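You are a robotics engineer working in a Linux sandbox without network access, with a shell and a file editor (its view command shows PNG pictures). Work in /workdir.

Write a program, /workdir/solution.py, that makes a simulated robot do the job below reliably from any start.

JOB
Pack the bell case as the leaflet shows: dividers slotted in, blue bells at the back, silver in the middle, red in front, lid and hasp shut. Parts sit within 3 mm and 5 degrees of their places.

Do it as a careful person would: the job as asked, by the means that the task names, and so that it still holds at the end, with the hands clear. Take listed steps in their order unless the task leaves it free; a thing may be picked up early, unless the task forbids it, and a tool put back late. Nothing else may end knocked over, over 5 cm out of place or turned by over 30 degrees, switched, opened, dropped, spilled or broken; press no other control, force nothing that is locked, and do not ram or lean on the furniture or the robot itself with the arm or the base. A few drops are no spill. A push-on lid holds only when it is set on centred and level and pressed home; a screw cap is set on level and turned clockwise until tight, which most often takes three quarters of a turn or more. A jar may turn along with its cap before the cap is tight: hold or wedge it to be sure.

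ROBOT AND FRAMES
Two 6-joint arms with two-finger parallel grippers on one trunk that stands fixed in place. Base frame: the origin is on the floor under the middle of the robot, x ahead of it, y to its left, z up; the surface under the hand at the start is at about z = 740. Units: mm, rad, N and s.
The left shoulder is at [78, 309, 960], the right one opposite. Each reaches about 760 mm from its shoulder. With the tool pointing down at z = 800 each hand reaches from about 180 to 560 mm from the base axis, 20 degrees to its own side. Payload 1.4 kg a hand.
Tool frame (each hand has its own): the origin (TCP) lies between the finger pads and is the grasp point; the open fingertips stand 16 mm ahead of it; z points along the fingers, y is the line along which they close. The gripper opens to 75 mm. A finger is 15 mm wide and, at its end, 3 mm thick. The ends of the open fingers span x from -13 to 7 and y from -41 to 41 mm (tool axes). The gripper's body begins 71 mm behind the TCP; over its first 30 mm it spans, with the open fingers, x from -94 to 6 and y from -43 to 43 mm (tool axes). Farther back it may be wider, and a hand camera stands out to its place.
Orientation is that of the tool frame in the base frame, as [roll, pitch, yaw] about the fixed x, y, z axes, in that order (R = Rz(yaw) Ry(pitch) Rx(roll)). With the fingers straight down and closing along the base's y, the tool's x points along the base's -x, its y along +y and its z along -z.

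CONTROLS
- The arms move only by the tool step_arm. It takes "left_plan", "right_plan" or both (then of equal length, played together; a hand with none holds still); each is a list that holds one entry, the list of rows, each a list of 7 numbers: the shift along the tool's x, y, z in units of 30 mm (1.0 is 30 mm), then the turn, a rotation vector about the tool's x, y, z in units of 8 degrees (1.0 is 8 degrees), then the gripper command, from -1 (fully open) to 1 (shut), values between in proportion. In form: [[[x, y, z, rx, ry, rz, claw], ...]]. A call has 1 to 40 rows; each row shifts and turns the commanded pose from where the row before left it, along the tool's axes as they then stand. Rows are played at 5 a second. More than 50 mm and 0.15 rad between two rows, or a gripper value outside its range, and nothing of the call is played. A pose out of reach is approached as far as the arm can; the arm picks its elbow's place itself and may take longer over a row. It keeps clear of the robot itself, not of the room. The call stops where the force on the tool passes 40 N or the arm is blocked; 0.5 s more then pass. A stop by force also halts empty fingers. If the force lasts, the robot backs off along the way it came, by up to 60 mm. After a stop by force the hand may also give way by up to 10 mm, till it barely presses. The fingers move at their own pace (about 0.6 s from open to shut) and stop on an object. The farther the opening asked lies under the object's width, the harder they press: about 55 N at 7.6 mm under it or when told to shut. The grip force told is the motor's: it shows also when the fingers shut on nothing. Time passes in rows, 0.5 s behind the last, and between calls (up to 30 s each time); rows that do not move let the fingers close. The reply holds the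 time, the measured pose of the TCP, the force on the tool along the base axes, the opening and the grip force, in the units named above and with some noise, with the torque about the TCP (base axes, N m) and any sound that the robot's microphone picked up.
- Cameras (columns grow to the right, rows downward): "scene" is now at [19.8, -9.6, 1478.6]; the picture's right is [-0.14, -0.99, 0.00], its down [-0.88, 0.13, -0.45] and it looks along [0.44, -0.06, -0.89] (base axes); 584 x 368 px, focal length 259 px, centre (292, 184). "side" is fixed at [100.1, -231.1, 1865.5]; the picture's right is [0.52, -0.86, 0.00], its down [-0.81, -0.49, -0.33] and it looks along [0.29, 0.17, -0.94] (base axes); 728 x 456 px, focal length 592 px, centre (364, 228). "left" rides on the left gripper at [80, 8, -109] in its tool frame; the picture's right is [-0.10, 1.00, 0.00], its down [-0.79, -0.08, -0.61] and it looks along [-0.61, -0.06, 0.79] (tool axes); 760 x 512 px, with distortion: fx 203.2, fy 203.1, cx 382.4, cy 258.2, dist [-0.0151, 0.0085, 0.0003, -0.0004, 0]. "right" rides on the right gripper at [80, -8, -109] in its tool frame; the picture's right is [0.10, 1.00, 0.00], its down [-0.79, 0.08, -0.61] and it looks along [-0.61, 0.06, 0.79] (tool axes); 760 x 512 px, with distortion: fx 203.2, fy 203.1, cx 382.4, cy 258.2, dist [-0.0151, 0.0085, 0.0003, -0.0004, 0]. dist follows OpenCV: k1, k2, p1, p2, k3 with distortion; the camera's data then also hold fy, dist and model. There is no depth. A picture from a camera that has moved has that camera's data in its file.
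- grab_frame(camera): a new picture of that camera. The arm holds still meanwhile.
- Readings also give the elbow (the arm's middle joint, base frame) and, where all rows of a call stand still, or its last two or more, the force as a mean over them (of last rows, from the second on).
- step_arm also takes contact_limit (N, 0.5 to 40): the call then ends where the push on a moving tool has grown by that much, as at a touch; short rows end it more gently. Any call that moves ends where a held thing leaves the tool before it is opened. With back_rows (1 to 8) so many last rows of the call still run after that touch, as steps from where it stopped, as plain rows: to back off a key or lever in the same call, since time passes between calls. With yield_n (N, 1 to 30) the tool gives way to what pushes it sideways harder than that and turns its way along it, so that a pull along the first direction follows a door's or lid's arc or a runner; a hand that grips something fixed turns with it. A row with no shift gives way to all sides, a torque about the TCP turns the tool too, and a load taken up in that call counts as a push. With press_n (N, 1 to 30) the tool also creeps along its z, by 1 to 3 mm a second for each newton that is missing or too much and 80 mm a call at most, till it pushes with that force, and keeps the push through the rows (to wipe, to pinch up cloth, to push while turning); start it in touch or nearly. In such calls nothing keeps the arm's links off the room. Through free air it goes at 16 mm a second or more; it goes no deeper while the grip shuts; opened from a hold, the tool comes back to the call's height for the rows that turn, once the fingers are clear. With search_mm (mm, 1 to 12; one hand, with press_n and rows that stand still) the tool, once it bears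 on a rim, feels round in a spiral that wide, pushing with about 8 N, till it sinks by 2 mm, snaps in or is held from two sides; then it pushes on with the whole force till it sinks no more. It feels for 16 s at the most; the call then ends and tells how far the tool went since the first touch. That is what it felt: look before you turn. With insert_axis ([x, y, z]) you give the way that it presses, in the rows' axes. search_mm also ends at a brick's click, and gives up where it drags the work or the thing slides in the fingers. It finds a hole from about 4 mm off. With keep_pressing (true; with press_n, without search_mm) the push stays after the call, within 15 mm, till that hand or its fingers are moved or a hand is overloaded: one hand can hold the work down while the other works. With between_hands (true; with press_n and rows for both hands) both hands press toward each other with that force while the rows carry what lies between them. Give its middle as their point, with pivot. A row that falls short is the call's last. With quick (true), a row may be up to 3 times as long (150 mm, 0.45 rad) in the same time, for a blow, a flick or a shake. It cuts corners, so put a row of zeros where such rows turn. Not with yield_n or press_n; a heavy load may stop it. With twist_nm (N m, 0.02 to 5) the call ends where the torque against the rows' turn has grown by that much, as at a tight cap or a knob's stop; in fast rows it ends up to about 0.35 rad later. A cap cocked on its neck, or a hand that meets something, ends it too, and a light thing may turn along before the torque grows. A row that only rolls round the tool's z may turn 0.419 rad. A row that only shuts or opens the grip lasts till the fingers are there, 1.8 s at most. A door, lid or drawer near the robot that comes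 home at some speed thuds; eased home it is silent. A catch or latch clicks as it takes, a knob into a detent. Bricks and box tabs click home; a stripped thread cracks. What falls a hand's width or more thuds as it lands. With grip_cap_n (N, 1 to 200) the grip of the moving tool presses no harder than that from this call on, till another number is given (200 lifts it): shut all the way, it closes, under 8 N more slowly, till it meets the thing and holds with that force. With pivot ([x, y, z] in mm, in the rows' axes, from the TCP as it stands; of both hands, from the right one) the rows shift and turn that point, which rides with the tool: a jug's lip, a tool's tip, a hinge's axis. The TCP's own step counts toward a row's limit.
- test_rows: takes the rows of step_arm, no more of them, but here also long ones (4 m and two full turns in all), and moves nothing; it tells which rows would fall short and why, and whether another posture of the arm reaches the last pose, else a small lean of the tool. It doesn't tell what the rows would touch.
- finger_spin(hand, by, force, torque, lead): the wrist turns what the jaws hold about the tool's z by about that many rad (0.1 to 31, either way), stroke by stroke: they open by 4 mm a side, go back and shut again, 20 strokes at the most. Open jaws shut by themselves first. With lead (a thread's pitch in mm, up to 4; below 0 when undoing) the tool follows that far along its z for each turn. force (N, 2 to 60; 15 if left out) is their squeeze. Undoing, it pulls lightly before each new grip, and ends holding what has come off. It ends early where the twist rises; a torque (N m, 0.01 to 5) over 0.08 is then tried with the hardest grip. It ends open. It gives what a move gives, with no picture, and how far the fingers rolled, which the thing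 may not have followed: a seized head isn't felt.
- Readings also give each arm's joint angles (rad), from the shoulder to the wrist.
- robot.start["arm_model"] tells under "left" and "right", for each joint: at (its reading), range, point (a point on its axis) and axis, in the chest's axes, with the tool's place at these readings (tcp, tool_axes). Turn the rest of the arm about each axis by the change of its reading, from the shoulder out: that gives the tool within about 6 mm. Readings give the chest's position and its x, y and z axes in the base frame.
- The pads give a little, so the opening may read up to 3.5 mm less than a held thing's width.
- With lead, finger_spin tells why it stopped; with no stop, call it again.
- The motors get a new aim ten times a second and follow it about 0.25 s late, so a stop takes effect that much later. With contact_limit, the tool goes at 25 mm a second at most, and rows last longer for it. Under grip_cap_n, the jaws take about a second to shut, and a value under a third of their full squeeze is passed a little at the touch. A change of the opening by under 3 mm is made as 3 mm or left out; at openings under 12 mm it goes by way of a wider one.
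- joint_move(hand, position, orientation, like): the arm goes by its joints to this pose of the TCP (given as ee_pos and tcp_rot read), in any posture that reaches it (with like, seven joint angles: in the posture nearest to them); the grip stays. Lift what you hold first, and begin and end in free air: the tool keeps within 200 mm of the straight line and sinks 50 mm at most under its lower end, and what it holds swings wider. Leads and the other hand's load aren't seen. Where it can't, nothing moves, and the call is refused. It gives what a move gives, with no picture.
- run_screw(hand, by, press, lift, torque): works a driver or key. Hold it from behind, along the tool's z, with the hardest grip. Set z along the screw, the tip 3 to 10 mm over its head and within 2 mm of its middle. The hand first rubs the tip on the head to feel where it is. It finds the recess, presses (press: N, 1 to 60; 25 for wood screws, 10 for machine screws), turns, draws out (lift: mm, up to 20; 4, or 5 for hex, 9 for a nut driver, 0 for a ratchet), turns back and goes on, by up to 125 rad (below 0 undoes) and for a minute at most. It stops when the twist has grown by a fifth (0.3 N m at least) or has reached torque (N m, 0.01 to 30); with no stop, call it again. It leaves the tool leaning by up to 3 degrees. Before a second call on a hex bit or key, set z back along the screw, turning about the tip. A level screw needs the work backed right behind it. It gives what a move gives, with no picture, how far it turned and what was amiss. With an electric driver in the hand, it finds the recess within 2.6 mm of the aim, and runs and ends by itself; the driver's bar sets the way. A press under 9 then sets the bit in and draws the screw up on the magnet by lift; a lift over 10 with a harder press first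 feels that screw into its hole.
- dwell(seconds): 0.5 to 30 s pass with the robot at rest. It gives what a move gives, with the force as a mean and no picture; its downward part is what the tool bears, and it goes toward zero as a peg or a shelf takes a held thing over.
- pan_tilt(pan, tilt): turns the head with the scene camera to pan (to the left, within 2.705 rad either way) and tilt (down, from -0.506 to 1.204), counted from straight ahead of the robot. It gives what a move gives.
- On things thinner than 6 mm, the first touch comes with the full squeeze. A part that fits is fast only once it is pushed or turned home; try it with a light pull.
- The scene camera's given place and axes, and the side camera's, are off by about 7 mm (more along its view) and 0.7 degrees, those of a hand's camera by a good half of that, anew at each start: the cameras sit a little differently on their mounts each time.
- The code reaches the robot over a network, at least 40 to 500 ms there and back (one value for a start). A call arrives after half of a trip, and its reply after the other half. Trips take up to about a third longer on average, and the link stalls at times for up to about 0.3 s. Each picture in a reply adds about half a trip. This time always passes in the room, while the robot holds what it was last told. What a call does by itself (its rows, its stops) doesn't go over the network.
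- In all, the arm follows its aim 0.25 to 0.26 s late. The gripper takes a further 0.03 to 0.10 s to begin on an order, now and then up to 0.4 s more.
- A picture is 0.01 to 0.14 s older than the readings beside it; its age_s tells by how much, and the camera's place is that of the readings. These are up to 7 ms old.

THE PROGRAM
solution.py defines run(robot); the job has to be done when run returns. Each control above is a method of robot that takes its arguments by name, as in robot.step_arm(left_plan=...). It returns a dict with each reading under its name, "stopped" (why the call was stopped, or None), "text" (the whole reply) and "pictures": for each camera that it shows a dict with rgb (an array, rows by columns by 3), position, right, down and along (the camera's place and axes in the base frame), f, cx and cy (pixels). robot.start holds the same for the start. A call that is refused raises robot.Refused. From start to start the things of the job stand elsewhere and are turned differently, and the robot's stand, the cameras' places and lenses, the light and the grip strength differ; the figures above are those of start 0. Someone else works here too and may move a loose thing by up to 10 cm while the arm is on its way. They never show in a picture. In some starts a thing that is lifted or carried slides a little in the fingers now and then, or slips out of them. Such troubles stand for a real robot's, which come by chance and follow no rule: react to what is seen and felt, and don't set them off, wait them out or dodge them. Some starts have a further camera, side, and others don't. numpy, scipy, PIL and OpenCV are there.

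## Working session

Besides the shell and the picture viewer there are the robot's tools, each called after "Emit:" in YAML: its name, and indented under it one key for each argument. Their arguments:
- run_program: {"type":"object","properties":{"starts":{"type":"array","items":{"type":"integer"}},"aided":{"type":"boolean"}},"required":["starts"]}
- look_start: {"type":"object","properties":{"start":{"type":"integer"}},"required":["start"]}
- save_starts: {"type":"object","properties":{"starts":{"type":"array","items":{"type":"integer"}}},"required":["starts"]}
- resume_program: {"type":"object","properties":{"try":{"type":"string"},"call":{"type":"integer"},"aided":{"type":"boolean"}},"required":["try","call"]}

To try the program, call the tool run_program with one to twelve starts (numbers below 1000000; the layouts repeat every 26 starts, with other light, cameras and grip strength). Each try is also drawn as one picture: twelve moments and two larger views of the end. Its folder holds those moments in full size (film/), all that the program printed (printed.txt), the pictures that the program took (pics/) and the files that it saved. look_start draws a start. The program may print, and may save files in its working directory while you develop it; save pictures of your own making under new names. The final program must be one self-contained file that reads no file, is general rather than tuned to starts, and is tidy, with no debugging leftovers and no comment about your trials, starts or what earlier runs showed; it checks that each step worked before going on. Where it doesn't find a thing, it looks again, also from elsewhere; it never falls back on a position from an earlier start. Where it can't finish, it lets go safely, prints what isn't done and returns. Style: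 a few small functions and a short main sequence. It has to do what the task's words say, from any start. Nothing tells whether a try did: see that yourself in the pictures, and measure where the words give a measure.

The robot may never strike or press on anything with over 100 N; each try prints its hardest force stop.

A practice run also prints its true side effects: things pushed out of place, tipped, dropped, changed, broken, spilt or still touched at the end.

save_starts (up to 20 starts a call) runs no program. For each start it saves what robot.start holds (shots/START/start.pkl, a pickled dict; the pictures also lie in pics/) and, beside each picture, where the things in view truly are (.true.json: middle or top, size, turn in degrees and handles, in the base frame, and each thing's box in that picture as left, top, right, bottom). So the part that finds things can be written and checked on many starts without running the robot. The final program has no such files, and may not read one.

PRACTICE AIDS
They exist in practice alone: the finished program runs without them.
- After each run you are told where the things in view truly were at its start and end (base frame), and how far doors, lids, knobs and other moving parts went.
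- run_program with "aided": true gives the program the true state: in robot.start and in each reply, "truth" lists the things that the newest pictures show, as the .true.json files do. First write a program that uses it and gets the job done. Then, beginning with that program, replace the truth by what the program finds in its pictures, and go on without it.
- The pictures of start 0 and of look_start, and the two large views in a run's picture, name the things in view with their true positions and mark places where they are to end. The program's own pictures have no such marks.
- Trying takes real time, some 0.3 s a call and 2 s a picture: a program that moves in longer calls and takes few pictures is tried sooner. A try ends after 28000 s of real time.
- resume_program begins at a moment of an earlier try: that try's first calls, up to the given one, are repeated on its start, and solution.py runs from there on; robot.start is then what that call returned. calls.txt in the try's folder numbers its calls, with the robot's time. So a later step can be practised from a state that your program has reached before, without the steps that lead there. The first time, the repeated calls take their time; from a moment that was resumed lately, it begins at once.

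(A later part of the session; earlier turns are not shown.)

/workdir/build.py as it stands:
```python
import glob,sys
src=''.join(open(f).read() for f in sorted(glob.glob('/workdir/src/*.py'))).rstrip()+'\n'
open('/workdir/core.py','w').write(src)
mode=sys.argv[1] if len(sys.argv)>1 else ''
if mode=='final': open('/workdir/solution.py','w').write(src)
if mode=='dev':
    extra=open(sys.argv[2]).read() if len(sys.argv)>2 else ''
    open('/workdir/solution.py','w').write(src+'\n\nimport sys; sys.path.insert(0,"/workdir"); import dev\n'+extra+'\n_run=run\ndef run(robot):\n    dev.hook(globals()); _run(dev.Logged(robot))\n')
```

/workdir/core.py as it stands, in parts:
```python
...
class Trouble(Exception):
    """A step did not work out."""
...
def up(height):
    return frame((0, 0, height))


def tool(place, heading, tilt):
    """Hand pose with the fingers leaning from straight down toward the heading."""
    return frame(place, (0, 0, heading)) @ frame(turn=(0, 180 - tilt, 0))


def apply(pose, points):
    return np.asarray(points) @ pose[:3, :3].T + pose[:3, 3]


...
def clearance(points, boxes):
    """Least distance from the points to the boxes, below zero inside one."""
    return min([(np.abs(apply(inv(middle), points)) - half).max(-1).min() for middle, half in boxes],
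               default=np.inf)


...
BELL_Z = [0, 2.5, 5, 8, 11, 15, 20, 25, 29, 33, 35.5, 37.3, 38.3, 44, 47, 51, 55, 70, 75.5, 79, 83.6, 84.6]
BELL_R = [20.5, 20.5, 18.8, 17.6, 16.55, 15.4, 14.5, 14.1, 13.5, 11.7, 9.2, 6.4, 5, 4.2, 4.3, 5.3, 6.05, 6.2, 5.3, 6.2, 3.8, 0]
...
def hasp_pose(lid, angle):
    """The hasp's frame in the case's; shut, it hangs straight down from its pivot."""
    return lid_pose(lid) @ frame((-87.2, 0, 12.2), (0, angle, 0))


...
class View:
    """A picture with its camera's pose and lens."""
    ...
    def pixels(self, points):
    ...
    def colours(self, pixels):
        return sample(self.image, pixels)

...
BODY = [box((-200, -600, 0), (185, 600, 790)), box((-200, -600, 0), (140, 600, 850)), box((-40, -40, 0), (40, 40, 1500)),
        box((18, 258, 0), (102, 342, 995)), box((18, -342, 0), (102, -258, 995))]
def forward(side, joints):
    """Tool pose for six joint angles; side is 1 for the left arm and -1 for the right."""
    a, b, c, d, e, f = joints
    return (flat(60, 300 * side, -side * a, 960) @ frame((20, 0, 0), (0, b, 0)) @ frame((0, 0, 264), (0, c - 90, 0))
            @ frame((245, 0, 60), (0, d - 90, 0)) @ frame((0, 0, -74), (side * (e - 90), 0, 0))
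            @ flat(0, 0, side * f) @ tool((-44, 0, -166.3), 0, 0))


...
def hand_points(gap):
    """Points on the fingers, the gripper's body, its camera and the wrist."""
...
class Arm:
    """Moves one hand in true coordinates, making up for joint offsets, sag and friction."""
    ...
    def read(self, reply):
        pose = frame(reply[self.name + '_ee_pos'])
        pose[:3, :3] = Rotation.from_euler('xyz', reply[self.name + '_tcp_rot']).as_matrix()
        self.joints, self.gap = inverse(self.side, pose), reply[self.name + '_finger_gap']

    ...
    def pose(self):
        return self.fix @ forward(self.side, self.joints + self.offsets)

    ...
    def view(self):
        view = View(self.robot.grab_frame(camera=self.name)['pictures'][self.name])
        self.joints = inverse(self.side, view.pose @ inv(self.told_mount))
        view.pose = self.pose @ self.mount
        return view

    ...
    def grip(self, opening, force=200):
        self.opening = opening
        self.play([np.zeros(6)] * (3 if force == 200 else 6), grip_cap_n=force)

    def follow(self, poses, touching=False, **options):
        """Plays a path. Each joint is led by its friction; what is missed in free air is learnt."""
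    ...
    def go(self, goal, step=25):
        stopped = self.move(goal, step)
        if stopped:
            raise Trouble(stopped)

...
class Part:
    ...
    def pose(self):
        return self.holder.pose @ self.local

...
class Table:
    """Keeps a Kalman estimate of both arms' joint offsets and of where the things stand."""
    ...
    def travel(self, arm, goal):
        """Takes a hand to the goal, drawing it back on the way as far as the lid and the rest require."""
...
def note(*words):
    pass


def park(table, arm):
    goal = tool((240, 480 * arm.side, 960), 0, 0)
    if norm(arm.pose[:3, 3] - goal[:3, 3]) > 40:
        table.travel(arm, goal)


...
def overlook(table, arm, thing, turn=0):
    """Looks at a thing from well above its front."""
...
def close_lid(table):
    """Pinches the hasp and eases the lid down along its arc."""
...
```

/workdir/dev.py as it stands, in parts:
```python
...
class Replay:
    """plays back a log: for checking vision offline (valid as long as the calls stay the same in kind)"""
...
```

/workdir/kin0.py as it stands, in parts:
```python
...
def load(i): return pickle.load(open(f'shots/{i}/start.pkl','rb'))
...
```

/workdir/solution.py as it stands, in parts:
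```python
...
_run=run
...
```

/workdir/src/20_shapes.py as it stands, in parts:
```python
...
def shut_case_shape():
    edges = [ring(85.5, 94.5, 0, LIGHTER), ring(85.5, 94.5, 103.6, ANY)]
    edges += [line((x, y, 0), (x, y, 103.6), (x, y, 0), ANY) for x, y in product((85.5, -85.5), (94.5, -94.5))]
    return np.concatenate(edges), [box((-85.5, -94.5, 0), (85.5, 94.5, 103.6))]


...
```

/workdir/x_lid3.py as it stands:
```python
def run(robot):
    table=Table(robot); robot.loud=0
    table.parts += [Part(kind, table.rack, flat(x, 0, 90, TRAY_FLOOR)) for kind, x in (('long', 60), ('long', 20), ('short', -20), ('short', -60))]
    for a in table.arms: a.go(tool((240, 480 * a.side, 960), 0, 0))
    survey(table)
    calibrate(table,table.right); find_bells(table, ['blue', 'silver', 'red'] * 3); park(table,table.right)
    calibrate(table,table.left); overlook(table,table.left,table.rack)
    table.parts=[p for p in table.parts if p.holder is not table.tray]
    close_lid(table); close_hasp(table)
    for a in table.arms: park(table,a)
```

Emit:
run_program:
  starts: [21,24,0,12,20,16]
  aided: true

```text
start 21: the program crashed; ended at 36 s after 16 calls; force stops 0; side effects: none; picture: runs/017_start21/film.png
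truly, at the start (base frame, mm): bell case middle [348.0, 119.0, 768.0], turned -89.0 degrees; long divider middle [410.0, 402.0, 767.0], turned -85.0 degrees; short divider middle [330.0, 395.0, 767.0], turned -85.0 degrees; long divider middle [370.0, 399.0, 767.0], turned -85.0 degrees; short divider middle [291.0, 392.0, 767.0], turned -85.0 degrees; blue souvenir bell middle [420.0, -168.0, 788.0], turned 91.0 degrees; blue souvenir bell middle [271.0, -246.0, 788.0], turned 91.0 degrees; blue souvenir bell middle [343.0, -95.0, 788.0], turned 91.0 degrees; silver souvenir bell middle [268.0, -96.0, 788.0], turned 91.0 degrees; silver souvenir bell middle [421.0, -243.0, 788.0], turned 91.0 degrees; silver souvenir bell middle [345.0, -170.0, 788.0], turned 91.0 degrees; red souvenir bell middle [346.0, -245.0, 788.0], turned 91.0 degrees; red souvenir bell middle [418.0, -93.0, 788.0], turned 91.0 degrees; red souvenir bell middle [270.0, -171.0, 788.0], turned 91.0 degrees; brass hasp middle [482.0, 121.0, 991.0], turned to 80.0 degrees (shut 0.0, open 100.0); bell case lid middle [486.0, 121.0, 877.0], turned to 100.0 degrees (shut 0.0, open 100.0)
truly, at the end (base frame, mm): bell case middle [348.0, 119.0, 768.0], turned -89.0 degrees; long divider middle [410.0, 402.0, 767.0], turned -85.0 degrees; short divider middle [330.0, 395.0, 767.0], turned -85.0 degrees; long divider middle [370.0, 399.0, 767.0], turned -85.0 degrees; short divider middle [291.0, 392.0, 767.0], turned -85.0 degrees; blue souvenir bell middle [420.0, -168.0, 788.0], turned 91.0 degrees; blue souvenir bell middle [271.0, -246.0, 788.0], turned 91.0 degrees; blue souvenir bell middle [343.0, -95.0, 788.0], turned 91.0 degrees; silver souvenir bell middle [268.0, -96.0, 788.0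], turned 91.0 degrees; silver souvenir bell middle [421.0, -243.0, 788.0], turned 91.0 degrees; silver souvenir bell middle [345.0, -170.0, 788.0], turned 91.0 degrees; red souvenir bell middle [346.0, -245.0, 788.0], turned 91.0 degrees; red souvenir bell middle [418.0, -93.0, 788.0], turned 91.0 degrees; red souvenir bell middle [270.0, -171.0, 788.0], turned 91.0 degrees; souvenir bell tray middle [345.0, -170.0, 747.0], turned -89.0 degrees; divider tray middle [350.0, 397.0, 753.0], turned -85.0 degrees
truly, parts that move: brass hasp turns from 0 (shut) to 100 (open) degrees: 80 at the start, 80 to 80 on the way, 80 at the end; bell case lid turns from 0 (shut) to 100 (open) degrees: 100 at the start, 100 to 100 on the way, 100 at the end
Traceback (most recent call last):
  File "solution.py", line 1019, in run
    dev.hook(globals()); _run(dev.Logged(robot))
                         ~~~~^^^^^^^^^^^^^^^^^^^
  File "solution.py", line 1011, in run
    calibrate(table,table.right); find_bells(table, ['blue', 'silver', 'red'] * 3); park(table,table.right)
                                  ~~~~~~~~~~^^^^^^^^^^^^^^^^^^^^^^^^^^^^^^^^^^^^^^
  File "solution.py", line 771, in find_bells
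    raise Trouble(f'a {wanted[0]} bell was not found')
<run_path>.Trouble: a blue bell was not found

start 24: the program crashed; ended at 38 s after 16 calls; force stops 0; side effects: none; picture: runs/017_start24/film.png
truly, at the start (base frame, mm): bell case middle [396.0, 193.0, 768.0], turned -114.0 degrees; long divider middle [422.0, 440.0, 767.0], turned -103.0 degrees; short divider middle [344.0, 458.0, 767.0], turned -103.0 degrees; long divider middle [383.0, 449.0, 767.0], turned -103.0 degrees; short divider middle [305.0, 467.0, 767.0], turned -103.0 degrees; blue souvenir bell middle [421.0, -76.0, 788.0], turned 91.0 degrees; blue souvenir bell middle [272.0, -153.0, 788.0], turned 91.0 degrees; blue souvenir bell middle [344.0, -2.0, 788.0], turned 91.0 degrees; silver souvenir bell middle [269.0, -3.0, 788.0], turned 91.0 degrees; silver souvenir bell middle [422.0, -151.0, 788.0], turned 91.0 degrees; silver souvenir bell middle [346.0, -77.0, 788.0], turned 91.0 degrees; red souvenir bell middle [347.0, -152.0, 788.0], turned 91.0 degrees; red souvenir bell middle [419.0, -1.0, 788.0], turned 91.0 degrees; red souvenir bell middle [271.0, -78.0, 788.0], turned 91.0 degrees; brass hasp middle [519.0, 139.0, 991.0], turned to 80.0 degrees (shut 0.0, open 100.0); souvenir bell tray middle [346.0, -77.0, 747.0], turned -89.0 degrees
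truly, at the end (base frame, mm): bell case middle [396.0, 193.0, 768.0], turned -114.0 degrees; long divider middle [422.0, 440.0, 767.0], turned -103.0 degrees; short divider middle [344.0, 458.0, 767.0], turned -103.0 degrees; long divider middle [383.0, 449.0, 767.0], turned -103.0 degrees; short divider middle [305.0, 467.0, 767.0], turned -103.0 degrees; blue souvenir bell middle [421.0, -76.0, 788.0], turned 91.0 degrees; blue souvenir bell middle [272.0, -153.0, 788.0], turned 91.0 degrees; blue souvenir bell middle [344.0, -2.0, 788.0], turned 91.0 degrees; silver souvenir bell middle [269.0, -3.0, 788.0], turned 91.0 degrees; silver souvenir bell middle [422.0, -151.0, 788.0], turned 91.0 degrees; silver souvenir bell middle [346.0, -77.0, 788.0], turned 91.0 degrees; red souvenir bell middle [347.0, -152.0, 788.0], turned 91.0 degrees; red souvenir bell middle [419.0, -1.0, 788.0], turned 91.0 degrees; red souvenir bell middle [271.0, -78.0, 788.0], turned 91.0 degrees; souvenir bell tray middle [346.0, -77.0, 747.0], turned -89.0 degrees; divider tray middle [363.0, 453.0, 753.0], turned -103.0 degrees
truly, parts that move: brass hasp turns from 0 (shut) to 100 (open) degrees: 80 at the start, 80 to 80 on the way, 80 at the end
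Traceback (most recent call last):
  File "solution.py", line 1019, in run
    dev.hook(globals()); _run(dev.Logged(robot))
                         ~~~~^^^^^^^^^^^^^^^^^^^
  File "solution.py", line 1011, in run
    calibrate(table,table.right); find_bells(table, ['blue', 'silver', 'red'] * 3); park(table,table.right)
                                  ~~~~~~~~~~^^^^^^^^^^^^^^^^^^^^^^^^^^^^^^^^^^^^^^
  File "solution.py", line 771, in find_bells
    raise Trouble(f'a {wanted[0]} bell was not found')
<run_path>.Trouble: a blue bell was not found

start 0: the program crashed; ended at 47 s after 22 calls; force stops 0; side effects: none; picture: runs/017_start0/film.png
truly, at the start (base frame, mm): bell case middle [443.0, 59.0, 768.0], turned -86.0 degrees; long divider middle [447.0, 333.0, 767.0], turned -101.0 degrees; short divider middle [368.0, 349.0, 767.0], turned -101.0 degrees; long divider middle [407.0, 341.0, 767.0], turned -101.0 degrees; short divider middle [329.0, 357.0, 767.0], turned -101.0 degrees; blue souvenir bell middle [463.0, -222.0, 788.0], turned 93.0 degrees; blue souvenir bell middle [317.0, -305.0, 788.0], turned 93.0 degrees; blue souvenir bell middle [383.0, -151.0, 788.0], turned 93.0 degrees; silver souvenir bell middle [309.0, -156.0, 788.0], turned 93.0 degrees; silver souvenir bell middle [467.0, -297.0, 788.0], turned 93.0 degrees; silver souvenir bell middle [388.0, -226.0, 788.0], turned 93.0 degrees; red souvenir bell middle [403.0, -311.0, 788.0], turned -112.0 degrees; red souvenir bell middle [458.0, -147.0, 788.0], turned 93.0 degrees; red souvenir bell middle [313.0, -231.0, 788.0], turned 93.0 degrees; divider tray middle [388.0, 345.0, 753.0], turned -101.0 degrees; souvenir bell tray middle [388.0, -226.0, 747.0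], turned -87.0 degrees
truly, at the end (base frame, mm): bell case middle [443.0, 59.0, 768.0], turned -86.0 degrees; long divider middle [447.0, 333.0, 767.0], turned -101.0 degrees; short divider middle [368.0, 349.0, 767.0], turned -101.0 degrees; long divider middle [407.0, 341.0, 767.0], turned -101.0 degrees; short divider middle [329.0, 357.0, 767.0], turned -101.0 degrees; blue souvenir bell middle [463.0, -222.0, 788.0], turned 93.0 degrees; blue souvenir bell middle [317.0, -305.0, 788.0], turned 93.0 degrees; blue souvenir bell middle [383.0, -151.0, 788.0], turned 93.0 degrees; silver souvenir bell middle [309.0, -156.0, 788.0], turned 93.0 degrees; silver souvenir bell middle [467.0, -297.0, 788.0], turned 93.0 degrees; silver souvenir bell middle [388.0, -226.0, 788.0], turned 93.0 degrees; red souvenir bell middle [403.0, -311.0, 788.0], turned -112.0 degrees; red souvenir bell middle [458.0, -147.0, 788.0], turned 93.0 degrees; red souvenir bell middle [313.0, -231.0, 788.0], turned 93.0 degrees; brass hasp middle [336.0, 51.0, 805.0], turned to 80.3 degrees (shut 0.0, open 100.0); bell case lid middle [447.0, 59.0, 828.0], turned to -0.0 degrees (shut 0.0, open 100.0)
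truly, parts that move: bell case lid turns from 0 (shut) to 100 (open) degrees: 100 at the start, -0 to 100 on the way, -0 at the end; brass hasp turns from 0 (shut) to 100 (open) degrees: 80 at the start, 80 to 80.3 on the way, 80.3 at the end
Traceback (most recent call last):
  File "solution.py", line 1019, in run
    dev.hook(globals()); _run(dev.Logged(robot))
                         ~~~~^^^^^^^^^^^^^^^^^^^
  File "solution.py", line 1014, in run
    close_lid(table); close_hasp(table)
    ~~~~~~~~~^^^^^^^
  File "solution.py", line 924, in close_lid
    raise Trouble('the lid did not shut')
<run_path>.Trouble: the lid did not shut

start 12: the program crashed; ended at 67 s after 30 calls; force stops 0; side effects: none; picture: runs/017_start12/film.png
truly, at the start (base frame, mm): bell case middle [506.0, 139.0, 768.0], turned -76.0 degrees; long divider middle [497.0, 394.0, 767.0], turned -86.0 degrees; short divider middle [417.0, 389.0, 767.0], turned -86.0 degrees; long divider middle [457.0, 391.0, 767.0], turned -86.0 degrees; short divider middle [377.0, 386.0, 767.0], turned -86.0 degrees; blue souvenir bell middle [510.0, -140.0, 788.0], turned 90.0 degrees; blue souvenir bell middle [360.0, -215.0, 788.0], turned 90.0 degrees; blue souvenir bell middle [435.0, -65.0, 788.0], turned 90.0 degrees; silver souvenir bell middle [360.0, -65.0, 788.0], turned 90.0 degrees; silver souvenir bell middle [510.0, -215.0, 788.0], turned 90.0 degrees; silver souvenir bell middle [435.0, -140.0, 788.0], turned 90.0 degrees; red souvenir bell middle [435.0, -215.0, 788.0], turned 90.0 degrees; red souvenir bell middle [510.0, -65.0, 788.0], turned 90.0 degrees; red souvenir bell middle [360.0, -140.0, 788.0], turned 90.0 degrees; brass hasp middle [636.0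, 173.0, 991.0], turned to 80.0 degrees (shut 0.0, open 100.0); bell case lid middle [639.0, 174.0, 877.0], turned to 100.0 degrees (shut 0.0, open 100.0)
truly, at the end (base frame, mm): bell case middle [506.0, 139.0, 768.0], turned -75.0 degrees; long divider middle [497.0, 394.0, 767.0], turned -86.0 degrees; short divider middle [417.0, 389.0, 767.0], turned -86.0 degrees; long divider middle [457.0, 391.0, 767.0], turned -86.0 degrees; short divider middle [377.0, 386.0, 767.0], turned -86.0 degrees; blue souvenir bell middle [510.0, -140.0, 788.0], turned 90.0 degrees; blue souvenir bell middle [360.0, -215.0, 788.0], turned 90.0 degrees; blue souvenir bell middle [435.0, -65.0, 788.0], turned 90.0 degrees; silver souvenir bell middle [360.0, -65.0, 788.0], turned 90.0 degrees; silver souvenir bell middle [510.0, -215.0, 788.0], turned 90.0 degrees; silver souvenir bell middle [435.0, -140.0, 788.0], turned 90.0 degrees; red souvenir bell middle [435.0, -215.0, 788.0], turned 90.0 degrees; red souvenir bell middle [510.0, -65.0, 788.0], turned 90.0 degrees; red souvenir bell middle [360.0, -140.0, 788.0], turned 90.0 degrees; brass hasp middle [401.0, 112.0, 804.0], turned to 80.1 degrees (shut 0.0, open 100.0); bell case lid middle [510.0, 140.0, 828.0], turned to -0.0 degrees (shut 0.0, open 100.0)
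truly, parts that move: brass hasp turns from 0 (shut) to 100 (open) degrees: 80 at the start, 80 to 80.1 on the way, 80.1 at the end; bell case lid turns from 0 (shut) to 100 (open) degrees: 100 at the start, -0 to 100 on the way, -0 at the end
Traceback (most recent call last):
  File "solution.py", line 1019, in run
    dev.hook(globals()); _run(dev.Logged(robot))
                         ~~~~^^^^^^^^^^^^^^^^^^^
  File "solution.py", line 1014, in run
    close_lid(table); close_hasp(table)
    ~~~~~~~~~^^^^^^^
  File "solution.py", line 924, in close_lid
    raise Trouble('the lid did not shut')
<run_path>.Trouble: the lid did not shut

start 20: the program crashed; ended at 65 s after 24 calls; force stops 0; side effects: none; picture: runs/017_start20/film.png
truly, at the start (base frame, mm): bell case middle [408.0, -9.0, 768.0], turned -110.0 degrees; long divider middle [472.0, 270.0, 767.0], turned -83.0 degrees; short divider middle [392.0, 261.0, 767.0], turned -83.0 degrees; long divider middle [432.0, 266.0, 767.0], turned -83.0 degrees; short divider middle [353.0, 256.0, 767.0], turned -83.0 degrees; blue souvenir bell middle [460.0, -290.0, 788.0], turned 90.0 degrees; blue souvenir bell middle [310.0, -365.0, 788.0], turned 90.0 degrees; blue souvenir bell middle [385.0, -215.0, 788.0], turned 90.0 degrees; silver souvenir bell middle [310.0, -215.0, 788.0], turned 90.0 degrees; silver souvenir bell middle [460.0, -365.0, 788.0], turned 90.0 degrees; silver souvenir bell middle [385.0, -290.0, 788.0], turned 90.0 degrees; red souvenir bell middle [385.0, -365.0, 788.0], turned 90.0 degrees; red souvenir bell middle [460.0, -215.0, 788.0], turned 90.0 degrees; red souvenir bell middle [310.0, -290.0, 788.0], turned 90.0 degrees; souvenir bell tray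 middle [385.0, -290.0, 747.0], turned -90.0 degrees; brass hasp middle [534.0, -55.0, 991.0], turned to 80.0 degrees (shut 0.0, open 100.0)
truly, at the end (base frame, mm): bell case middle [408.0, -10.0, 768.0], turned -110.0 degrees; long divider middle [472.0, 270.0, 767.0], turned -83.0 degrees; short divider middle [392.0, 261.0, 767.0], turned -83.0 degrees; long divider middle [432.0, 266.0, 767.0], turned -83.0 degrees; short divider middle [353.0, 256.0, 767.0], turned -83.0 degrees; blue souvenir bell middle [460.0, -290.0, 788.0], turned 90.0 degrees; blue souvenir bell middle [310.0, -365.0, 788.0], turned 90.0 degrees; blue souvenir bell middle [385.0, -215.0, 788.0], turned 90.0 degrees; silver souvenir bell middle [310.0, -215.0, 788.0], turned 90.0 degrees; silver souvenir bell middle [460.0, -365.0, 788.0], turned 90.0 degrees; silver souvenir bell middle [385.0, -290.0, 788.0], turned 90.0 degrees; red souvenir bell middle [385.0, -365.0, 788.0], turned 90.0 degrees; red souvenir bell middle [460.0, -215.0, 788.0], turned 90.0 degrees; red souvenir bell middle [310.0, -290.0, 788.0], turned 90.0 degrees; brass hasp middle [307.0, 28.0, 805.0], turned to 81.0 degrees (shut 0.0, open 100.0); bell case lid middle [412.0, -11.0, 828.0], turned to -0.0 degrees (shut 0.0, open 100.0)
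truly, parts that move: brass hasp turns from 0 (shut) to 100 (open) degrees: 80 at the start, 80 to 81 on the way, 81 at the end; bell case lid turns from 0 (shut) to 100 (open) degrees: 100 at the start, -0 to 100 on the way, -0 at the end
Traceback (most recent call last):
  File "solution.py", line 1019, in run
    dev.hook(globals()); _run(dev.Logged(robot))
                         ~~~~^^^^^^^^^^^^^^^^^^^
  File "solution.py", line 1014, in run
    close_lid(table); close_hasp(table)
    ~~~~~~~~~^^^^^^^
  File "solution.py", line 924, in close_lid
    raise Trouble('the lid did not shut')
<run_path>.Trouble: the lid did not shut

start 16: the program crashed; ended at 21 s after 12 calls; force stops 0; side effects: none; picture: runs/017_start16/film.png
truly, at the start (base frame, mm): bell case middle [455.0, 61.0, 768.0], turned -67.0 degrees; long divider middle [466.0, 355.0, 767.0], turned -73.0 degrees; short divider middle [390.0, 331.0, 767.0], turned -73.0 degrees; long divider middle [428.0, 343.0, 767.0], turned -73.0 degrees; short divider middle [352.0, 320.0, 767.0], turned -73.0 degrees; blue souvenir bell middle [460.0, -240.0, 788.0], turned 90.0 degrees; blue souvenir bell middle [310.0, -315.0, 788.0], turned 90.0 degrees; blue souvenir bell middle [385.0, -165.0, 788.0], turned 90.0 degrees; silver souvenir bell middle [310.0, -165.0, 788.0], turned 90.0 degrees; silver souvenir bell middle [460.0, -315.0, 788.0], turned 90.0 degrees; silver souvenir bell middle [385.0, -240.0, 788.0], turned 90.0 degrees; red souvenir bell middle [384.0, -324.0, 788.0], turned 93.0 degrees; red souvenir bell middle [460.0, -165.0, 788.0], turned 90.0 degrees; red souvenir bell middle [310.0, -240.0, 788.0], turned 90.0 degrees; divider tray middle [409.0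, 337.0, 753.0], turned -73.0 degrees; souvenir bell tray middle [385.0, -240.0, 747.0], turned -90.0 degrees
truly, at the end (base frame, mm): bell case middle [455.0, 61.0, 768.0], turned -67.0 degrees; long divider middle [466.0, 355.0, 767.0], turned -73.0 degrees; short divider middle [390.0, 331.0, 767.0], turned -73.0 degrees; long divider middle [428.0, 343.0, 767.0], turned -73.0 degrees; short divider middle [352.0, 320.0, 767.0], turned -73.0 degrees; blue souvenir bell middle [460.0, -240.0, 788.0], turned 90.0 degrees; blue souvenir bell middle [310.0, -315.0, 788.0], turned 90.0 degrees; blue souvenir bell middle [385.0, -165.0, 788.0], turned 90.0 degrees; silver souvenir bell middle [310.0, -165.0, 788.0], turned 90.0 degrees; silver souvenir bell middle [460.0, -315.0, 788.0], turned 90.0 degrees; silver souvenir bell middle [385.0, -240.0, 788.0], turned 90.0 degrees; red souvenir bell middle [384.0, -324.0, 788.0], turned 93.0 degrees; red souvenir bell middle [460.0, -165.0, 788.0], turned 90.0 degrees; red souvenir bell middle [310.0, -240.0, 788.0], turned 90.0 degrees; souvenir bell tray middle [385.0, -240.0, 747.0], turned -90.0 degrees; divider tray middle [409.0, 337.0, 753.0], turned -73.0 degrees
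Traceback (most recent call last):
  File "solution.py", line 1019, in run
    dev.hook(globals()); _run(dev.Logged(robot))
                         ~~~~^^^^^^^^^^^^^^^^^^^
  File "solution.py", line 1011, in run
    calibrate(table,table.right); find_bells(table, ['blue', 'silver', 'red'] * 3); park(table,table.right)
                                  ~~~~~~~~~~^^^^^^^^^^^^^^^^^^^^^^^^^^^^^^^^^^^^^^
  File "solution.py", line 771, in find_bells
    raise Trouble(f'a {wanted[0]} bell was not found')
<run_path>.Trouble: a blue bell was not found
```

```bash
cd /workdir && grep -h "lid \|look left case" runs/017_start{0,12,20}/notes.txt; for s in 21 16 12; do echo == $s; grep -v travel runs/017_start$s/notes.txt | awk '/colour/{c=$3" "$4; next} /bell/{printf "%s[%s %s %s,%s|%s] ",$1,$3,$4,int($5),int($6),c; next} {print}' | head -14| cut -c1-700; done
```

```text
 15 look left case 0.64 [ 5.1 -2.0 -3.6  0.1  0.2  0.0] 0.78
 20 lid 3.80 25.70 True
 23 look left case 0.57 [ 1.3 -3.1  0.2  0.0  0.1 -1.3] 3.06
 28 lid 3.80 25.40 False
 17 look left case 0.69 [ 3.1 -6.5 -3.3  0.6 -0.1  0.1] 2.82
 22 lid 3.80 25.60 False
== 21
  4 spot case [348.3 111.4   0.3] 0.5758575 0.46
  4 spot rack [346.6 380.8   4.5] 0.45737088 0.47
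  4 spot tray [ 334.1 -175.0    0.8] 0.594703 0.33
  6 calibrate 0.71 [ 1.5  0.8  8.0  0.3 -0.1  0.1]
  8 calibrate 0.57 [ 1.6  0.7  8.0  0.3 -0.2  0.2]
 10 calibrate 0.83 [1.3 0.8 8.1 0.4 0.0 0.1]
 12 look right tray 0.57 [-10.1   2.2   7.9  -0.4   2.5  -3.2] 8.06
12[blue 0.70 -74,-75|0.39 0.78] 12[red 0.67 -75,0|-0.71 -0.53] 12[silver 0.64 75,0|0.12 0.34] 12[red 0.63 77,75|-0.79 -0.64] 12[blue 0.61 1,75|0.28 0.57] 12[red 0.59 0,-75|-0.84 -0.66] 12[silver 0.56 1,0|-0.04 0.00] 12[silver 0.49 75,-75|-0.06 0.03] 12[silver 0.46 -75,74|-0.04 -0.01]  14 look right tray 0.54 [-0.5  0.2  0.1  0.3 -0.4 -0.1] 1.34
14[silver 0.52 -74,77|-0.04 -0.02]  16 look right tray 0.55 [-0.0 -1.7 -0.3  0.0  0.2 -0.2] 2.97
16[silver 0.50 -74,75|-0.02 0.01] 
== 16
  4 spot case [453.8  60.6  24.0] 0.6215162 0.74
  4 spot rack [401.5 334.7  17.5] 0.561818 0.62
  4 spot tray [ 383.0 -244.0    0.6] 0.6385854 0.48
  6 calibrate 0.81 [-0.1  2.7 -0.4 -0.3 -0.1  0.3]
  8 look right tray 0.57 [-3.6  4.9  5.4  0.2  2.3  5.6] 9.50
8[red 0.71 0,-84|-0.83 -0.65] 8[red 0.68 77,75|-0.77 -0.62] 8[blue 0.67 1,75|0.34 0.56] 8[blue 0.64 -74,-75|0.36 0.75] 8[red 0.61 -74,0|-0.65 -0.49] 8[silver 0.59 1,0|-0.02 -0.00] 8[silver 0.58 75,0|0.15 0.31] 8[silver 0.56 77,-75|-0.07 0.00] 8[silver 0.54 -74,75|-0.05 -0.02]  10 look right tray 0.57 [ 2.6  2.5 -0.0 -0.0  0.3  0.2] 8.51
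10[silver 0.48 -74,77|-0.04 -0.02]  12 look right tray 0.58 [-0.4 -1.2  0.2 -0.1 -0.5 -0.2] 3.33
12[silver 0.49 -74,75|-0.01 0.01] 
== 12
  4 spot case [504.7 141.1  14.4] 0.61752826 0.66
  4 spot rack [431.8 391.5   4.0] 0.5390757 0.62
  4 spot tray [ 431.2 -138.1    0.4] 0.5704886 0.45
  6 calibrate 0.62 [ 2.4 -2.1 -0.9  0.2 -0.2  0.0]
  8 calibrate 0.58 [ 2.2 -2.2 -0.9  0.2 -0.1 -0.0]
 10 calibrate 0.71 [ 2.1 -1.9 -0.8  0.3 -0.0  0.0]
 12 look right tray 0.52 [-5.3  3.6 -1.2 -1.9 -1.1 -1.7] 1.53
12[blue 0.66 -74,-75|0.45 0.79] 12[red 0.65 1,-75|-0.89 -0.67] 12[red 0.64 77,75|-0.83 -0.69] 12[blue 0.63 1,75|0.34 0.59] 12[red 0.62 -74,0|-0.71 -0.50] 12[silver 0.60 1,0|-0.01 0.01] 12[blue 0.58 77,0|0.18 0.50] 12[silver 0.51 -75,74|-0.05 -0.00]  14 look right tray 0.48 [-0.2 -0.2  1.0  0.3 -0.9 -0.0] 5.12
14[silver 0.60 77,-75|-0.11 -0.01]  17 calibrate 0.71 [ 1.1 -4.6 -4.0  0.5 -0.0 -0.3]
 19 calibrate 0.79 [ 0.8 -5.0 -4.0  0.3  0.1 -0.3]
 21 look left rack 0.60 [-9.0  1.5 -0.5  1.4 -2.2 -4.6] 8.28
 23 look left case 0.57 [ 1.3 -3.1  0.2  0.0  0.1 -1.3] 3.06
 28 lid 3.80 25.40 False
```

```bash
cd /workdir && cat > t.py <<'E'
import sys,dev,numpy as np,importlib.util,io,contextlib
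np.set_printoptions(precision=1,suppress=True,linewidth=170)
for d in sys.argv[1:]:
    sp=importlib.util.spec_from_file_location('sol',d+'/solution.py'); S=importlib.util.module_from_spec(sp); sp.loader.exec_module(S)
    R=dev.Replay(d); TB=[]; R._last={'text':''}
    oi=S.Table.__init__
    def ni(s,r): oi(s,r); TB.append(s)
    S.Table.__init__=ni
    op=S.Arm.play; out=[]
    def play(a,steps,**k):
        r=op(a,steps,**k); C=TB[0].case.pose; aim=a.fix@S.forward(a.side,a.aim+a.offsets); rep=R.L[R.n][2]
        out.append((R.n,len(steps),S.apply(S.inv(C)@a.pose,(0,0,0)),S.apply(S.inv(C)@aim,(0,0,0)),np.array(rep['left_force']),a.gap,a.sag.copy(),'thud' in rep['text'])); return r
    S.Arm.play=play
    try:
        with contextlib.redirect_stdout(io.StringIO()): S._run(R)
    except Exception as e: pass
    print(d,S.apply(S.hasp_pose(100,80),(0,0,-30)),S.apply(S.hasp_pose(0,80),(0,0,-30)))
    for o in out[-7:]: print(*o)
E
python3 t.py runs/017_start{0,12,20}
cat > t1.py <<'E'
import sys,dev,numpy as np,importlib.util,io,contextlib,glob,pickle,core
from core import *
out=[]
for d in sorted(glob.glob('runs/01[57]*')):
    sp=importlib.util.spec_from_file_location('sol',d+'/solution.py'); S=importlib.util.module_from_spec(sp); sp.loader.exec_module(S)
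    R=dev.Replay(d); ob=S.bell_colour
    def bc(view,pose,felt):
        if R.n>20: raise IndexError
        T=[t for t in R.L[R.n][2]['truth'] if t['name'].endswith('souvenir bell')]
        t=min(T,key=lambda t:np.hypot(*(np.array(t['centre'][:2])-pose[:2,3])))
        out.append((d,R.n,t['name'].split()[0],R.L[R.n][2]['pictures']['right'],view.pose.copy(),pose,felt)); return ob(view,pose,felt)
    S.bell_colour=bc
    ocal=S.calibrate
    def cal(t,a):
        if a.name=='left': raise IndexError
        ocal(t,a)
    S.calibrate=cal
    try:
        with contextlib.redirect_stdout(io.StringIO()): S._run(R)
    except Exception as e: pass
pickle.dump(out,open('colour.pkl','wb')); print(len(out))
E
python3 t1.py
```

```text
runs/017_start0 [130.4   0.  256.4] [-116.7    0.    63. ]
14 15 [-59.1   0.2 167.9] [-60.    0.3 167.6] [-2.   2.7  0.3] 74.9 [-0.1  0.1  0.1 -0.2 -0.1 -0. ] False
16 10 [ 70.4  -0.5 290.8] [ 71.6   1.9 295.7] [ 1.9 -1.8  0.3] 49.9 [-0.  -0.1  0.1 -0.1  0.1  0.1] False
17 9 [129.3  -0.4 257.5] [132.1   0.6 256.2] [-2.9  1.5 -0.7] 49.9 [-0.  -0.1 -0.   0.2 -0.   0.1] False
18 6 [131.8   1.3 258.4] [132.1   0.6 256.2] [-1.6  1.4 -0.1] 25.7 [-0.1 -0.1  0.2 -0.1 -0.2  0. ] False
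20 49 [-113.1   -0.7   77. ] [-116.7    0.9   57.4] [-6.8  2.6 10.5] 25.7 [-0.1 -0.1  0.2 -0.1 -0.2  0. ] True
21 3 [-118.1   -2.7   69.4] [-116.7    0.9   57.4] [-3.  -0.7  6.2] 49.7 [-0.1 -0.1  0.2 -0.1 -0.2  0. ] False
22 4 [-132.5   -3.   116.5] [-133.2   -2.4  119.7] [ 0.7  0.1 -0.8] 49.7 [-0.1 -0.1  0.2 -0.1 -0.2  0. ] False
runs/017_start12 [130.4   0.  256.4] [-116.7    0.    63. ]
22 13 [-60.6   0.4 169.6] [-60.9  -1.2 168.3] [-1.7  1.2 -1. ] 75.0 [ 0.1  0.1 -0.1  0.1 -0.1  0.1] False
24 10 [ 68.5  -1.2 291.1] [ 72.3   0.  290.7] [-3.7  0.3 -0.4] 50.0 [ 0.1  0.1 -0.1  0.  -0.  -0. ] False
25 10 [131.2  -0.1 257.1] [133.1   0.1 255.1] [-2.5  1.8 -1. ] 50.0 [-0.   0.   0.1 -0.3 -0.1 -0.2] False
26 6 [132.1  -2.2 256.3] [133.1   0.1 255.1] [ 1.9 -0.2  0.9] 25.8 [ 0.   0.1 -0.1  0.   0.  -0.1] False
28 49 [-113.6    2.7   76.1] [-116.2    0.2   57.1] [-6.8  2.2 10.5] 25.4 [ 0.   0.1 -0.1  0.   0.  -0.1] False
29 3 [-119.2   -1.3   67.8] [-116.2    0.2   57.1] [-3.1 -1.6  5.6] 50.4 [ 0.   0.1 -0.1  0.   0.  -0.1] False
30 4 [-134.9   -3.4  115.7] [-134.1   -2.5  118.3] [ 1.  -0.3 -0.9] 50.5 [ 0.   0.1 -0.1  0.   0.  -0.1] False
runs/017_start20 [130.4   0.  256.4] [-116.7    0.    63. ]
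16 12 [-60.8  -0.8 168.8] [-61.   -1.2 168. ] [-1.7  2.1 -1.9] 75.0 [ 0.1 -0.   0.2 -0.2 -0.   0.1] False
18 10 [ 70.2   0.5 289.9] [ 72.2   1.3 291.3] [-0.7  0.9 -1.6] 50.0 [-0.  -0.1  0.2 -0.2 -0.2  0.1] False
19 9 [129.9  -2.5 256.5] [132.3  -0.3 256.8] [-1.5  1.8  1. ] 50.0 [ 0.  -0.1  0.1 -0.2 -0.1  0.3] False
20 6 [131.5   2.5 256.6] [132.3  -0.3 256.8] [1.6 0.  1.3] 25.6 [-0.1 -0.1 -0.1  0.1  0.   0.2] False
22 49 [-113.    -0.4   77.1] [-114.5   -0.7   59.3] [-6.6  6.6 10.4] 25.6 [-0.1 -0.1 -0.1  0.1  0.   0.2] False
23 3 [-113.2   -0.6   78.4] [-114.5   -0.7   59.3] [ 0.5 -0.3  0.3] 49.6 [-0.1 -0.1 -0.1  0.1  0.   0.2] False
24 4 [-127.4    0.8  126.4] [-128.7   -1.6  129.4] [ 0.6  0.3 -1.4] 49.6 [-0.1 -0.1 -0.1  0.1  0.   0.2] False
97
```

```bash
cd /workdir && cat > t2.py <<'E'
import pickle,numpy as np
from core import *
np.set_printoptions(precision=2,suppress=True,linewidth=170)
D=pickle.load(open('colour.pkl','rb')); V={}
def stat(view,pose,felt,zs,span,q):
    def blueness(points):
        red, _, blue = np.log(view.colours(view.pixels(np.array([points])))[0] + 8).T
        return blue - red
    eye = apply(inv(pose), view.pose[:3, 3]); angles = np.arctan2(eye[1], eye[0]) + np.linspace(-span, span, 9)
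    skirt = apply(pose, [(r * np.cos(a), r * np.sin(a), z) for z in zs for r in [np.interp(z,BELL_Z,BELL_R)] for a in angles])
    return np.percentile(blueness(skirt), q) - np.median(blueness(felt))
for name,zs,span,q in [('old',BELL_Z[2:7],1,(25,75)),('low',[2,4,6,8,10],1,(25,75)),('mid',[16,18,20,22,24],1,(25,75)),('all',[3,5,7,9,17,19,21,23,25,31,33],1,(25,75)),('all50',[3,5,7,9,17,19,21,23,25,31,33],1,(50,50)),('all15',[3,5,7,9,17,19,21,23,25,31,33],1,(15,85)),('mid50',[17,19,21,23,25],1,(50,50))]:
    R={}
    for d,n,c,pic,cam,pose,felt in D:
        if (d,n) not in V: V[d,n]=View(pic); V[d,n].pose=cam
        R.setdefault(c,[]).append(stat(V[d,n],pose,felt,zs,span,q))
    print(name,{c:(np.min(v,0),np.max(v,0)) for c,v in sorted(R.items())})
E
python3 t2.py | sed 's/array//g'
```

```text
old {'blue': (([0.12, 0.26]), ([0.45, 0.8 ])), 'red': (([-0.91, -0.73]), ([-0.17,  0.08])), 'silver': (([-0.14, -0.03]), ([-0.  ,  0.03]))}
low {'blue': (([0.01, 0.23]), ([0.44, 0.83])), 'red': (([-0.94, -0.66]), ([0.01, 0.51])), 'silver': (([-0.2 , -0.03]), ([-0.  ,  0.03]))}
mid {'blue': (([0.16, 0.33]), ([0.45, 0.77])), 'red': (([-0.9 , -0.72]), ([-0.45,  0.  ])), 'silver': (([-0.11, -0.04]), ([-0.01,  0.02]))}
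all {'blue': (([0.15, 0.4 ]), ([0.49, 0.89])), 'red': (([-0.96, -0.73]), ([-0.4 ,  0.02])), 'silver': (([-0.1 , -0.03]), ([-0.  ,  0.04]))}
all50 {'blue': (([0.27, 0.27]), ([0.72, 0.72])), 'red': (([-0.87, -0.87]), ([-0.02, -0.02])), 'silver': (([-0.04, -0.04]), ([0.01, 0.01]))}
all15 {'blue': (([0.1 , 0.63]), ([0.43, 1.04])), 'red': (([-1.  , -0.66]), ([-0.7 ,  0.15])), 'silver': (([-0.15, -0.02]), ([-0.01,  0.09]))}
mid50 {'blue': (([0.21, 0.21]), ([0.6, 0.6])), 'red': (([-0.79, -0.79]), ([-0.04, -0.04])), 'silver': (([-0.08, -0.08]), ([0., 0.]))}
```

```bash
cd /workdir && cat > sub.py <<'E'
def sub(p,a,b):
    p='/workdir/src/'+[f for f in __import__('os').listdir('/workdir/src') if f.startswith(str(p))][0]
    s=open(p).read(); assert s.count(a)==1,(p,a,s.count(a)); open(p,'w').write(s.replace(a,b))
def between(p,a,b,new):
    p='/workdir/src/'+[f for f in __import__('os').listdir('/workdir/src') if f.startswith(str(p))][0]
    s=open(p).read(); assert s.count(a)==1,(p,a,s.count(a)); i=s.index(a); j=s.index(b,i) if b else len(s); open(p,'w').write(s[:i]+new+s[j:])
E
python3 - <<'E'
from sub import *
between(30,"    skirt = apply(pose, [(r * np.cos(a)","\n\n\n",'''    skirt = apply(pose, [np.r_[np.interp(z, BELL_Z, BELL_R) * np.array([np.cos(a), np.sin(a)]), z]
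                         for z in np.r_[3:10:2, 17:26:2, 31, 33] for a in angles])
    low, high = np.percentile(blueness(skirt), (15, 85)) - np.median(blueness(felt))
    note('colour', low, high)
    return 'silver' if max(high, -low) < 0.35 else 'blue' if high > -low else 'red\'''')
between(60,"def close_lid","def measure_hasp",'''def close_lid(table):
    """Pinches the hasp and eases the lid down along its arc."""
    def hand(angle):
        return table.case.pose @ tool(apply(hasp_pose(angle, 80), (0, 0, -36)), 0, tilt + (60 - tilt) * angle / 100) @ up(-4)

    arm = table.left
    park(table, table.right)
    overlook(table, arm, table.case)
    for tilt in (28, 24, 20, 16):
        if clearance(apply(hand(0), hand_points(50)), BODY) > 10:
            break
    arm.opening = 50
    table.travel(arm, hand(table.lid) @ up(-70))
    arm.go(hand(table.lid), 10)
    arm.grip(0, 10)
    if 22 < arm.gap < 29:
        arc = np.r_[np.arange(table.lid - 1, 10, -3), 10:-1.9:-0.6]
        arm.follow([hand(angle) for angle in arc], touching=True)
        table.lid = min(arc, key=lambda angle: norm(hand(angle)[:3, 3] - arm.pose[:3, 3]))
    note('lid', tilt, table.lid, arm.gap, str('thud' in table.robot._last['text']), table.robot._last['left_force'])
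    shut = table.lid < 3 and 22 < arm.gap < 29
    arm.grip(50)
    arm.go(arm.pose @ up(-50))
    if not shut:
        raise Trouble('the lid did not shut')
    table.lid, table.case.bare = 0.0, shut_case_shape()


''')
E
python3 build.py dev x_lid3.py
```

```text
(no output)
```

Emit:
run_program:
  starts: [21,24,0]
  aided: true

```text
start 21: the program crashed; ended at 68 s after 27 calls; force stops 0; side effects: none; picture: runs/018_start21/film.png
truly, at the start (base frame, mm): bell case middle [348.0, 119.0, 768.0], turned -89.0 degrees; long divider middle [410.0, 402.0, 767.0], turned -85.0 degrees; short divider middle [330.0, 395.0, 767.0], turned -85.0 degrees; long divider middle [370.0, 399.0, 767.0], turned -85.0 degrees; short divider middle [291.0, 392.0, 767.0], turned -85.0 degrees; blue souvenir bell middle [420.0, -168.0, 788.0], turned 91.0 degrees; blue souvenir bell middle [271.0, -246.0, 788.0], turned 91.0 degrees; blue souvenir bell middle [343.0, -95.0, 788.0], turned 91.0 degrees; silver souvenir bell middle [268.0, -96.0, 788.0], turned 91.0 degrees; silver souvenir bell middle [421.0, -243.0, 788.0], turned 91.0 degrees; silver souvenir bell middle [345.0, -170.0, 788.0], turned 91.0 degrees; red souvenir bell middle [346.0, -245.0, 788.0], turned 91.0 degrees; red souvenir bell middle [418.0, -93.0, 788.0], turned 91.0 degrees; red souvenir bell middle [270.0, -171.0, 788.0], turned 91.0 degrees; brass hasp middle [482.0, 121.0, 991.0], turned to 80.0 degrees (shut 0.0, open 100.0); bell case lid middle [486.0, 121.0, 877.0], turned to 100.0 degrees (shut 0.0, open 100.0)
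truly, at the end (base frame, mm): bell case middle [348.0, 118.0, 768.0], turned -89.0 degrees; long divider middle [410.0, 402.0, 767.0], turned -85.0 degrees; short divider middle [330.0, 395.0, 767.0], turned -85.0 degrees; long divider middle [370.0, 399.0, 767.0], turned -85.0 degrees; short divider middle [291.0, 392.0, 767.0], turned -85.0 degrees; blue souvenir bell middle [420.0, -168.0, 788.0], turned 91.0 degrees; blue souvenir bell middle [271.0, -246.0, 788.0], turned 91.0 degrees; blue souvenir bell middle [343.0, -95.0, 788.0], turned 91.0 degrees; silver souvenir bell middle [268.0, -96.0, 788.0], turned 91.0 degrees; silver souvenir bell middle [421.0, -243.0, 788.0], turned 91.0 degrees; silver souvenir bell middle [345.0, -170.0, 788.0], turned 91.0 degrees; red souvenir bell middle [346.0, -245.0, 788.0], turned 91.0 degrees; red souvenir bell middle [418.0, -93.0, 788.0], turned 91.0 degrees; red souvenir bell middle [270.0, -171.0, 788.0], turned 91.0 degrees; brass hasp middle [240.0, 116.0, 803.0], turned to 76.7 degrees (shut 0.0, open 100.0); bell case lid middle [352.0, 119.0, 828.0], turned to -0.0 degrees (shut 0.0, open 100.0)
truly, parts that move: brass hasp turns from 0 (shut) to 100 (open) degrees: 80 at the start, 76.7 to 80.1 on the way, 76.7 at the end; bell case lid turns from 0 (shut) to 100 (open) degrees: 100 at the start, -0 to 100 on the way, -0 at the end
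Traceback (most recent call last):
  File "solution.py", line 1023, in run
    dev.hook(globals()); _run(dev.Logged(robot))
                         ~~~~^^^^^^^^^^^^^^^^^^^
  File "solution.py", line 1018, in run
    close_lid(table); close_hasp(table)
                      ~~~~~~~~~~^^^^^^^
  File "solution.py", line 961, in close_hasp
    table.travel(arm, hand(115))
    ~~~~~~~~~~~~^^^^^^^^^^^^^^^^
  File "solution.py", line 700, in travel
    arm.go(pose)
    ~~~~~~^^^^^^
  File "solution.py", line 518, in go
    raise Trouble(stopped)
<run_path>.Trouble: the left arm fell short

start 24: the program ran to its end; ended at 90 s after 33 calls; force stops 0; side effects: none; picture: runs/018_start24/film.png
truly, at the start (base frame, mm): bell case middle [396.0, 193.0, 768.0], turned -114.0 degrees; long divider middle [422.0, 440.0, 767.0], turned -103.0 degrees; short divider middle [344.0, 458.0, 767.0], turned -103.0 degrees; long divider middle [383.0, 449.0, 767.0], turned -103.0 degrees; short divider middle [305.0, 467.0, 767.0], turned -103.0 degrees; blue souvenir bell middle [421.0, -76.0, 788.0], turned 91.0 degrees; blue souvenir bell middle [272.0, -153.0, 788.0], turned 91.0 degrees; blue souvenir bell middle [344.0, -2.0, 788.0], turned 91.0 degrees; silver souvenir bell middle [269.0, -3.0, 788.0], turned 91.0 degrees; silver souvenir bell middle [422.0, -151.0, 788.0], turned 91.0 degrees; silver souvenir bell middle [346.0, -77.0, 788.0], turned 91.0 degrees; red souvenir bell middle [347.0, -152.0, 788.0], turned 91.0 degrees; red souvenir bell middle [419.0, -1.0, 788.0], turned 91.0 degrees; red souvenir bell middle [271.0, -78.0, 788.0], turned 91.0 degrees; brass hasp middle [519.0, 139.0, 991.0], turned to 80.0 degrees (shut 0.0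, open 100.0); souvenir bell tray middle [346.0, -77.0, 747.0], turned -89.0 degrees
truly, at the end (base frame, mm): bell case middle [396.0, 193.0, 768.0], turned -114.0 degrees; long divider middle [422.0, 440.0, 767.0], turned -103.0 degrees; short divider middle [344.0, 458.0, 767.0], turned -103.0 degrees; long divider middle [383.0, 449.0, 767.0], turned -103.0 degrees; short divider middle [305.0, 467.0, 767.0], turned -103.0 degrees; blue souvenir bell middle [421.0, -76.0, 788.0], turned 91.0 degrees; blue souvenir bell middle [272.0, -153.0, 788.0], turned 91.0 degrees; blue souvenir bell middle [344.0, -2.0, 788.0], turned 91.0 degrees; silver souvenir bell middle [269.0, -3.0, 788.0], turned 91.0 degrees; silver souvenir bell middle [422.0, -151.0, 788.0], turned 91.0 degrees; silver souvenir bell middle [346.0, -77.0, 788.0], turned 91.0 degrees; red souvenir bell middle [347.0, -152.0, 788.0], turned 91.0 degrees; red souvenir bell middle [419.0, -1.0, 788.0], turned 91.0 degrees; red souvenir bell middle [271.0, -78.0, 788.0], turned 91.0 degrees; divider tray middle [363.0, 453.0, 753.0], turned -103.0 degrees; brass hasp middle [319.0, 226.0, 783.0], turned to 0.0 degrees (shut 0.0, open 100.0)
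truly, parts that move: brass hasp turns from 0 (shut) to 100 (open) degrees: 80 at the start, -0 to 81.3 on the way, 0 at the end; bell case lid turns from 0 (shut) to 100 (open) degrees: 100 at the start, -0 to 100 on the way, -0 at the end

start 0: the program ran to its end; ended at 68 s after 29 calls; force stops 0; side effects: none; picture: runs/018_start0/film.png
truly, at the start (base frame, mm): bell case middle [443.0, 59.0, 768.0], turned -86.0 degrees; long divider middle [447.0, 333.0, 767.0], turned -101.0 degrees; short divider middle [368.0, 349.0, 767.0], turned -101.0 degrees; long divider middle [407.0, 341.0, 767.0], turned -101.0 degrees; short divider middle [329.0, 357.0, 767.0], turned -101.0 degrees; blue souvenir bell middle [463.0, -222.0, 788.0], turned 93.0 degrees; blue souvenir bell middle [317.0, -305.0, 788.0], turned 93.0 degrees; blue souvenir bell middle [383.0, -151.0, 788.0], turned 93.0 degrees; silver souvenir bell middle [309.0, -156.0, 788.0], turned 93.0 degrees; silver souvenir bell middle [467.0, -297.0, 788.0], turned 93.0 degrees; silver souvenir bell middle [388.0, -226.0, 788.0], turned 93.0 degrees; red souvenir bell middle [403.0, -311.0, 788.0], turned -112.0 degrees; red souvenir bell middle [458.0, -147.0, 788.0], turned 93.0 degrees; red souvenir bell middle [313.0, -231.0, 788.0], turned 93.0 degrees; divider tray middle [388.0, 345.0, 753.0], turned -101.0 degrees; souvenir bell tray middle [388.0, -226.0, 747.0], turned -87.0 degrees
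truly, at the end (base frame, mm): bell case middle [444.0, 59.0, 768.0], turned -86.0 degrees; long divider middle [447.0, 333.0, 767.0], turned -101.0 degrees; short divider middle [368.0, 349.0, 767.0], turned -101.0 degrees; long divider middle [407.0, 341.0, 767.0], turned -101.0 degrees; short divider middle [329.0, 357.0, 767.0], turned -101.0 degrees; blue souvenir bell middle [463.0, -222.0, 788.0], turned 93.0 degrees; blue souvenir bell middle [317.0, -305.0, 788.0], turned 93.0 degrees; blue souvenir bell middle [383.0, -151.0, 788.0], turned 93.0 degrees; silver souvenir bell middle [309.0, -156.0, 788.0], turned 93.0 degrees; silver souvenir bell middle [467.0, -297.0, 788.0], turned 93.0 degrees; silver souvenir bell middle [388.0, -226.0, 788.0], turned 93.0 degrees; red souvenir bell middle [403.0, -311.0, 788.0], turned -112.0 degrees; red souvenir bell middle [458.0, -147.0, 788.0], turned 93.0 degrees; red souvenir bell middle [313.0, -231.0, 788.0], turned 93.0 degrees; divider tray middle [388.0, 345.0, 753.0], turned -101.0 degrees; souvenir bell tray middle [388.0, -226.0, 747.0], turned -87.0 degrees
truly, parts that move: bell case lid turns from 0 (shut) to 100 (open) degrees: 100 at the start, -0 to 100 on the way, -0 at the end; brass hasp turns from 0 (shut) to 100 (open) degrees: 80 at the start, 1 to 80.1 on the way, 1 at the end
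```

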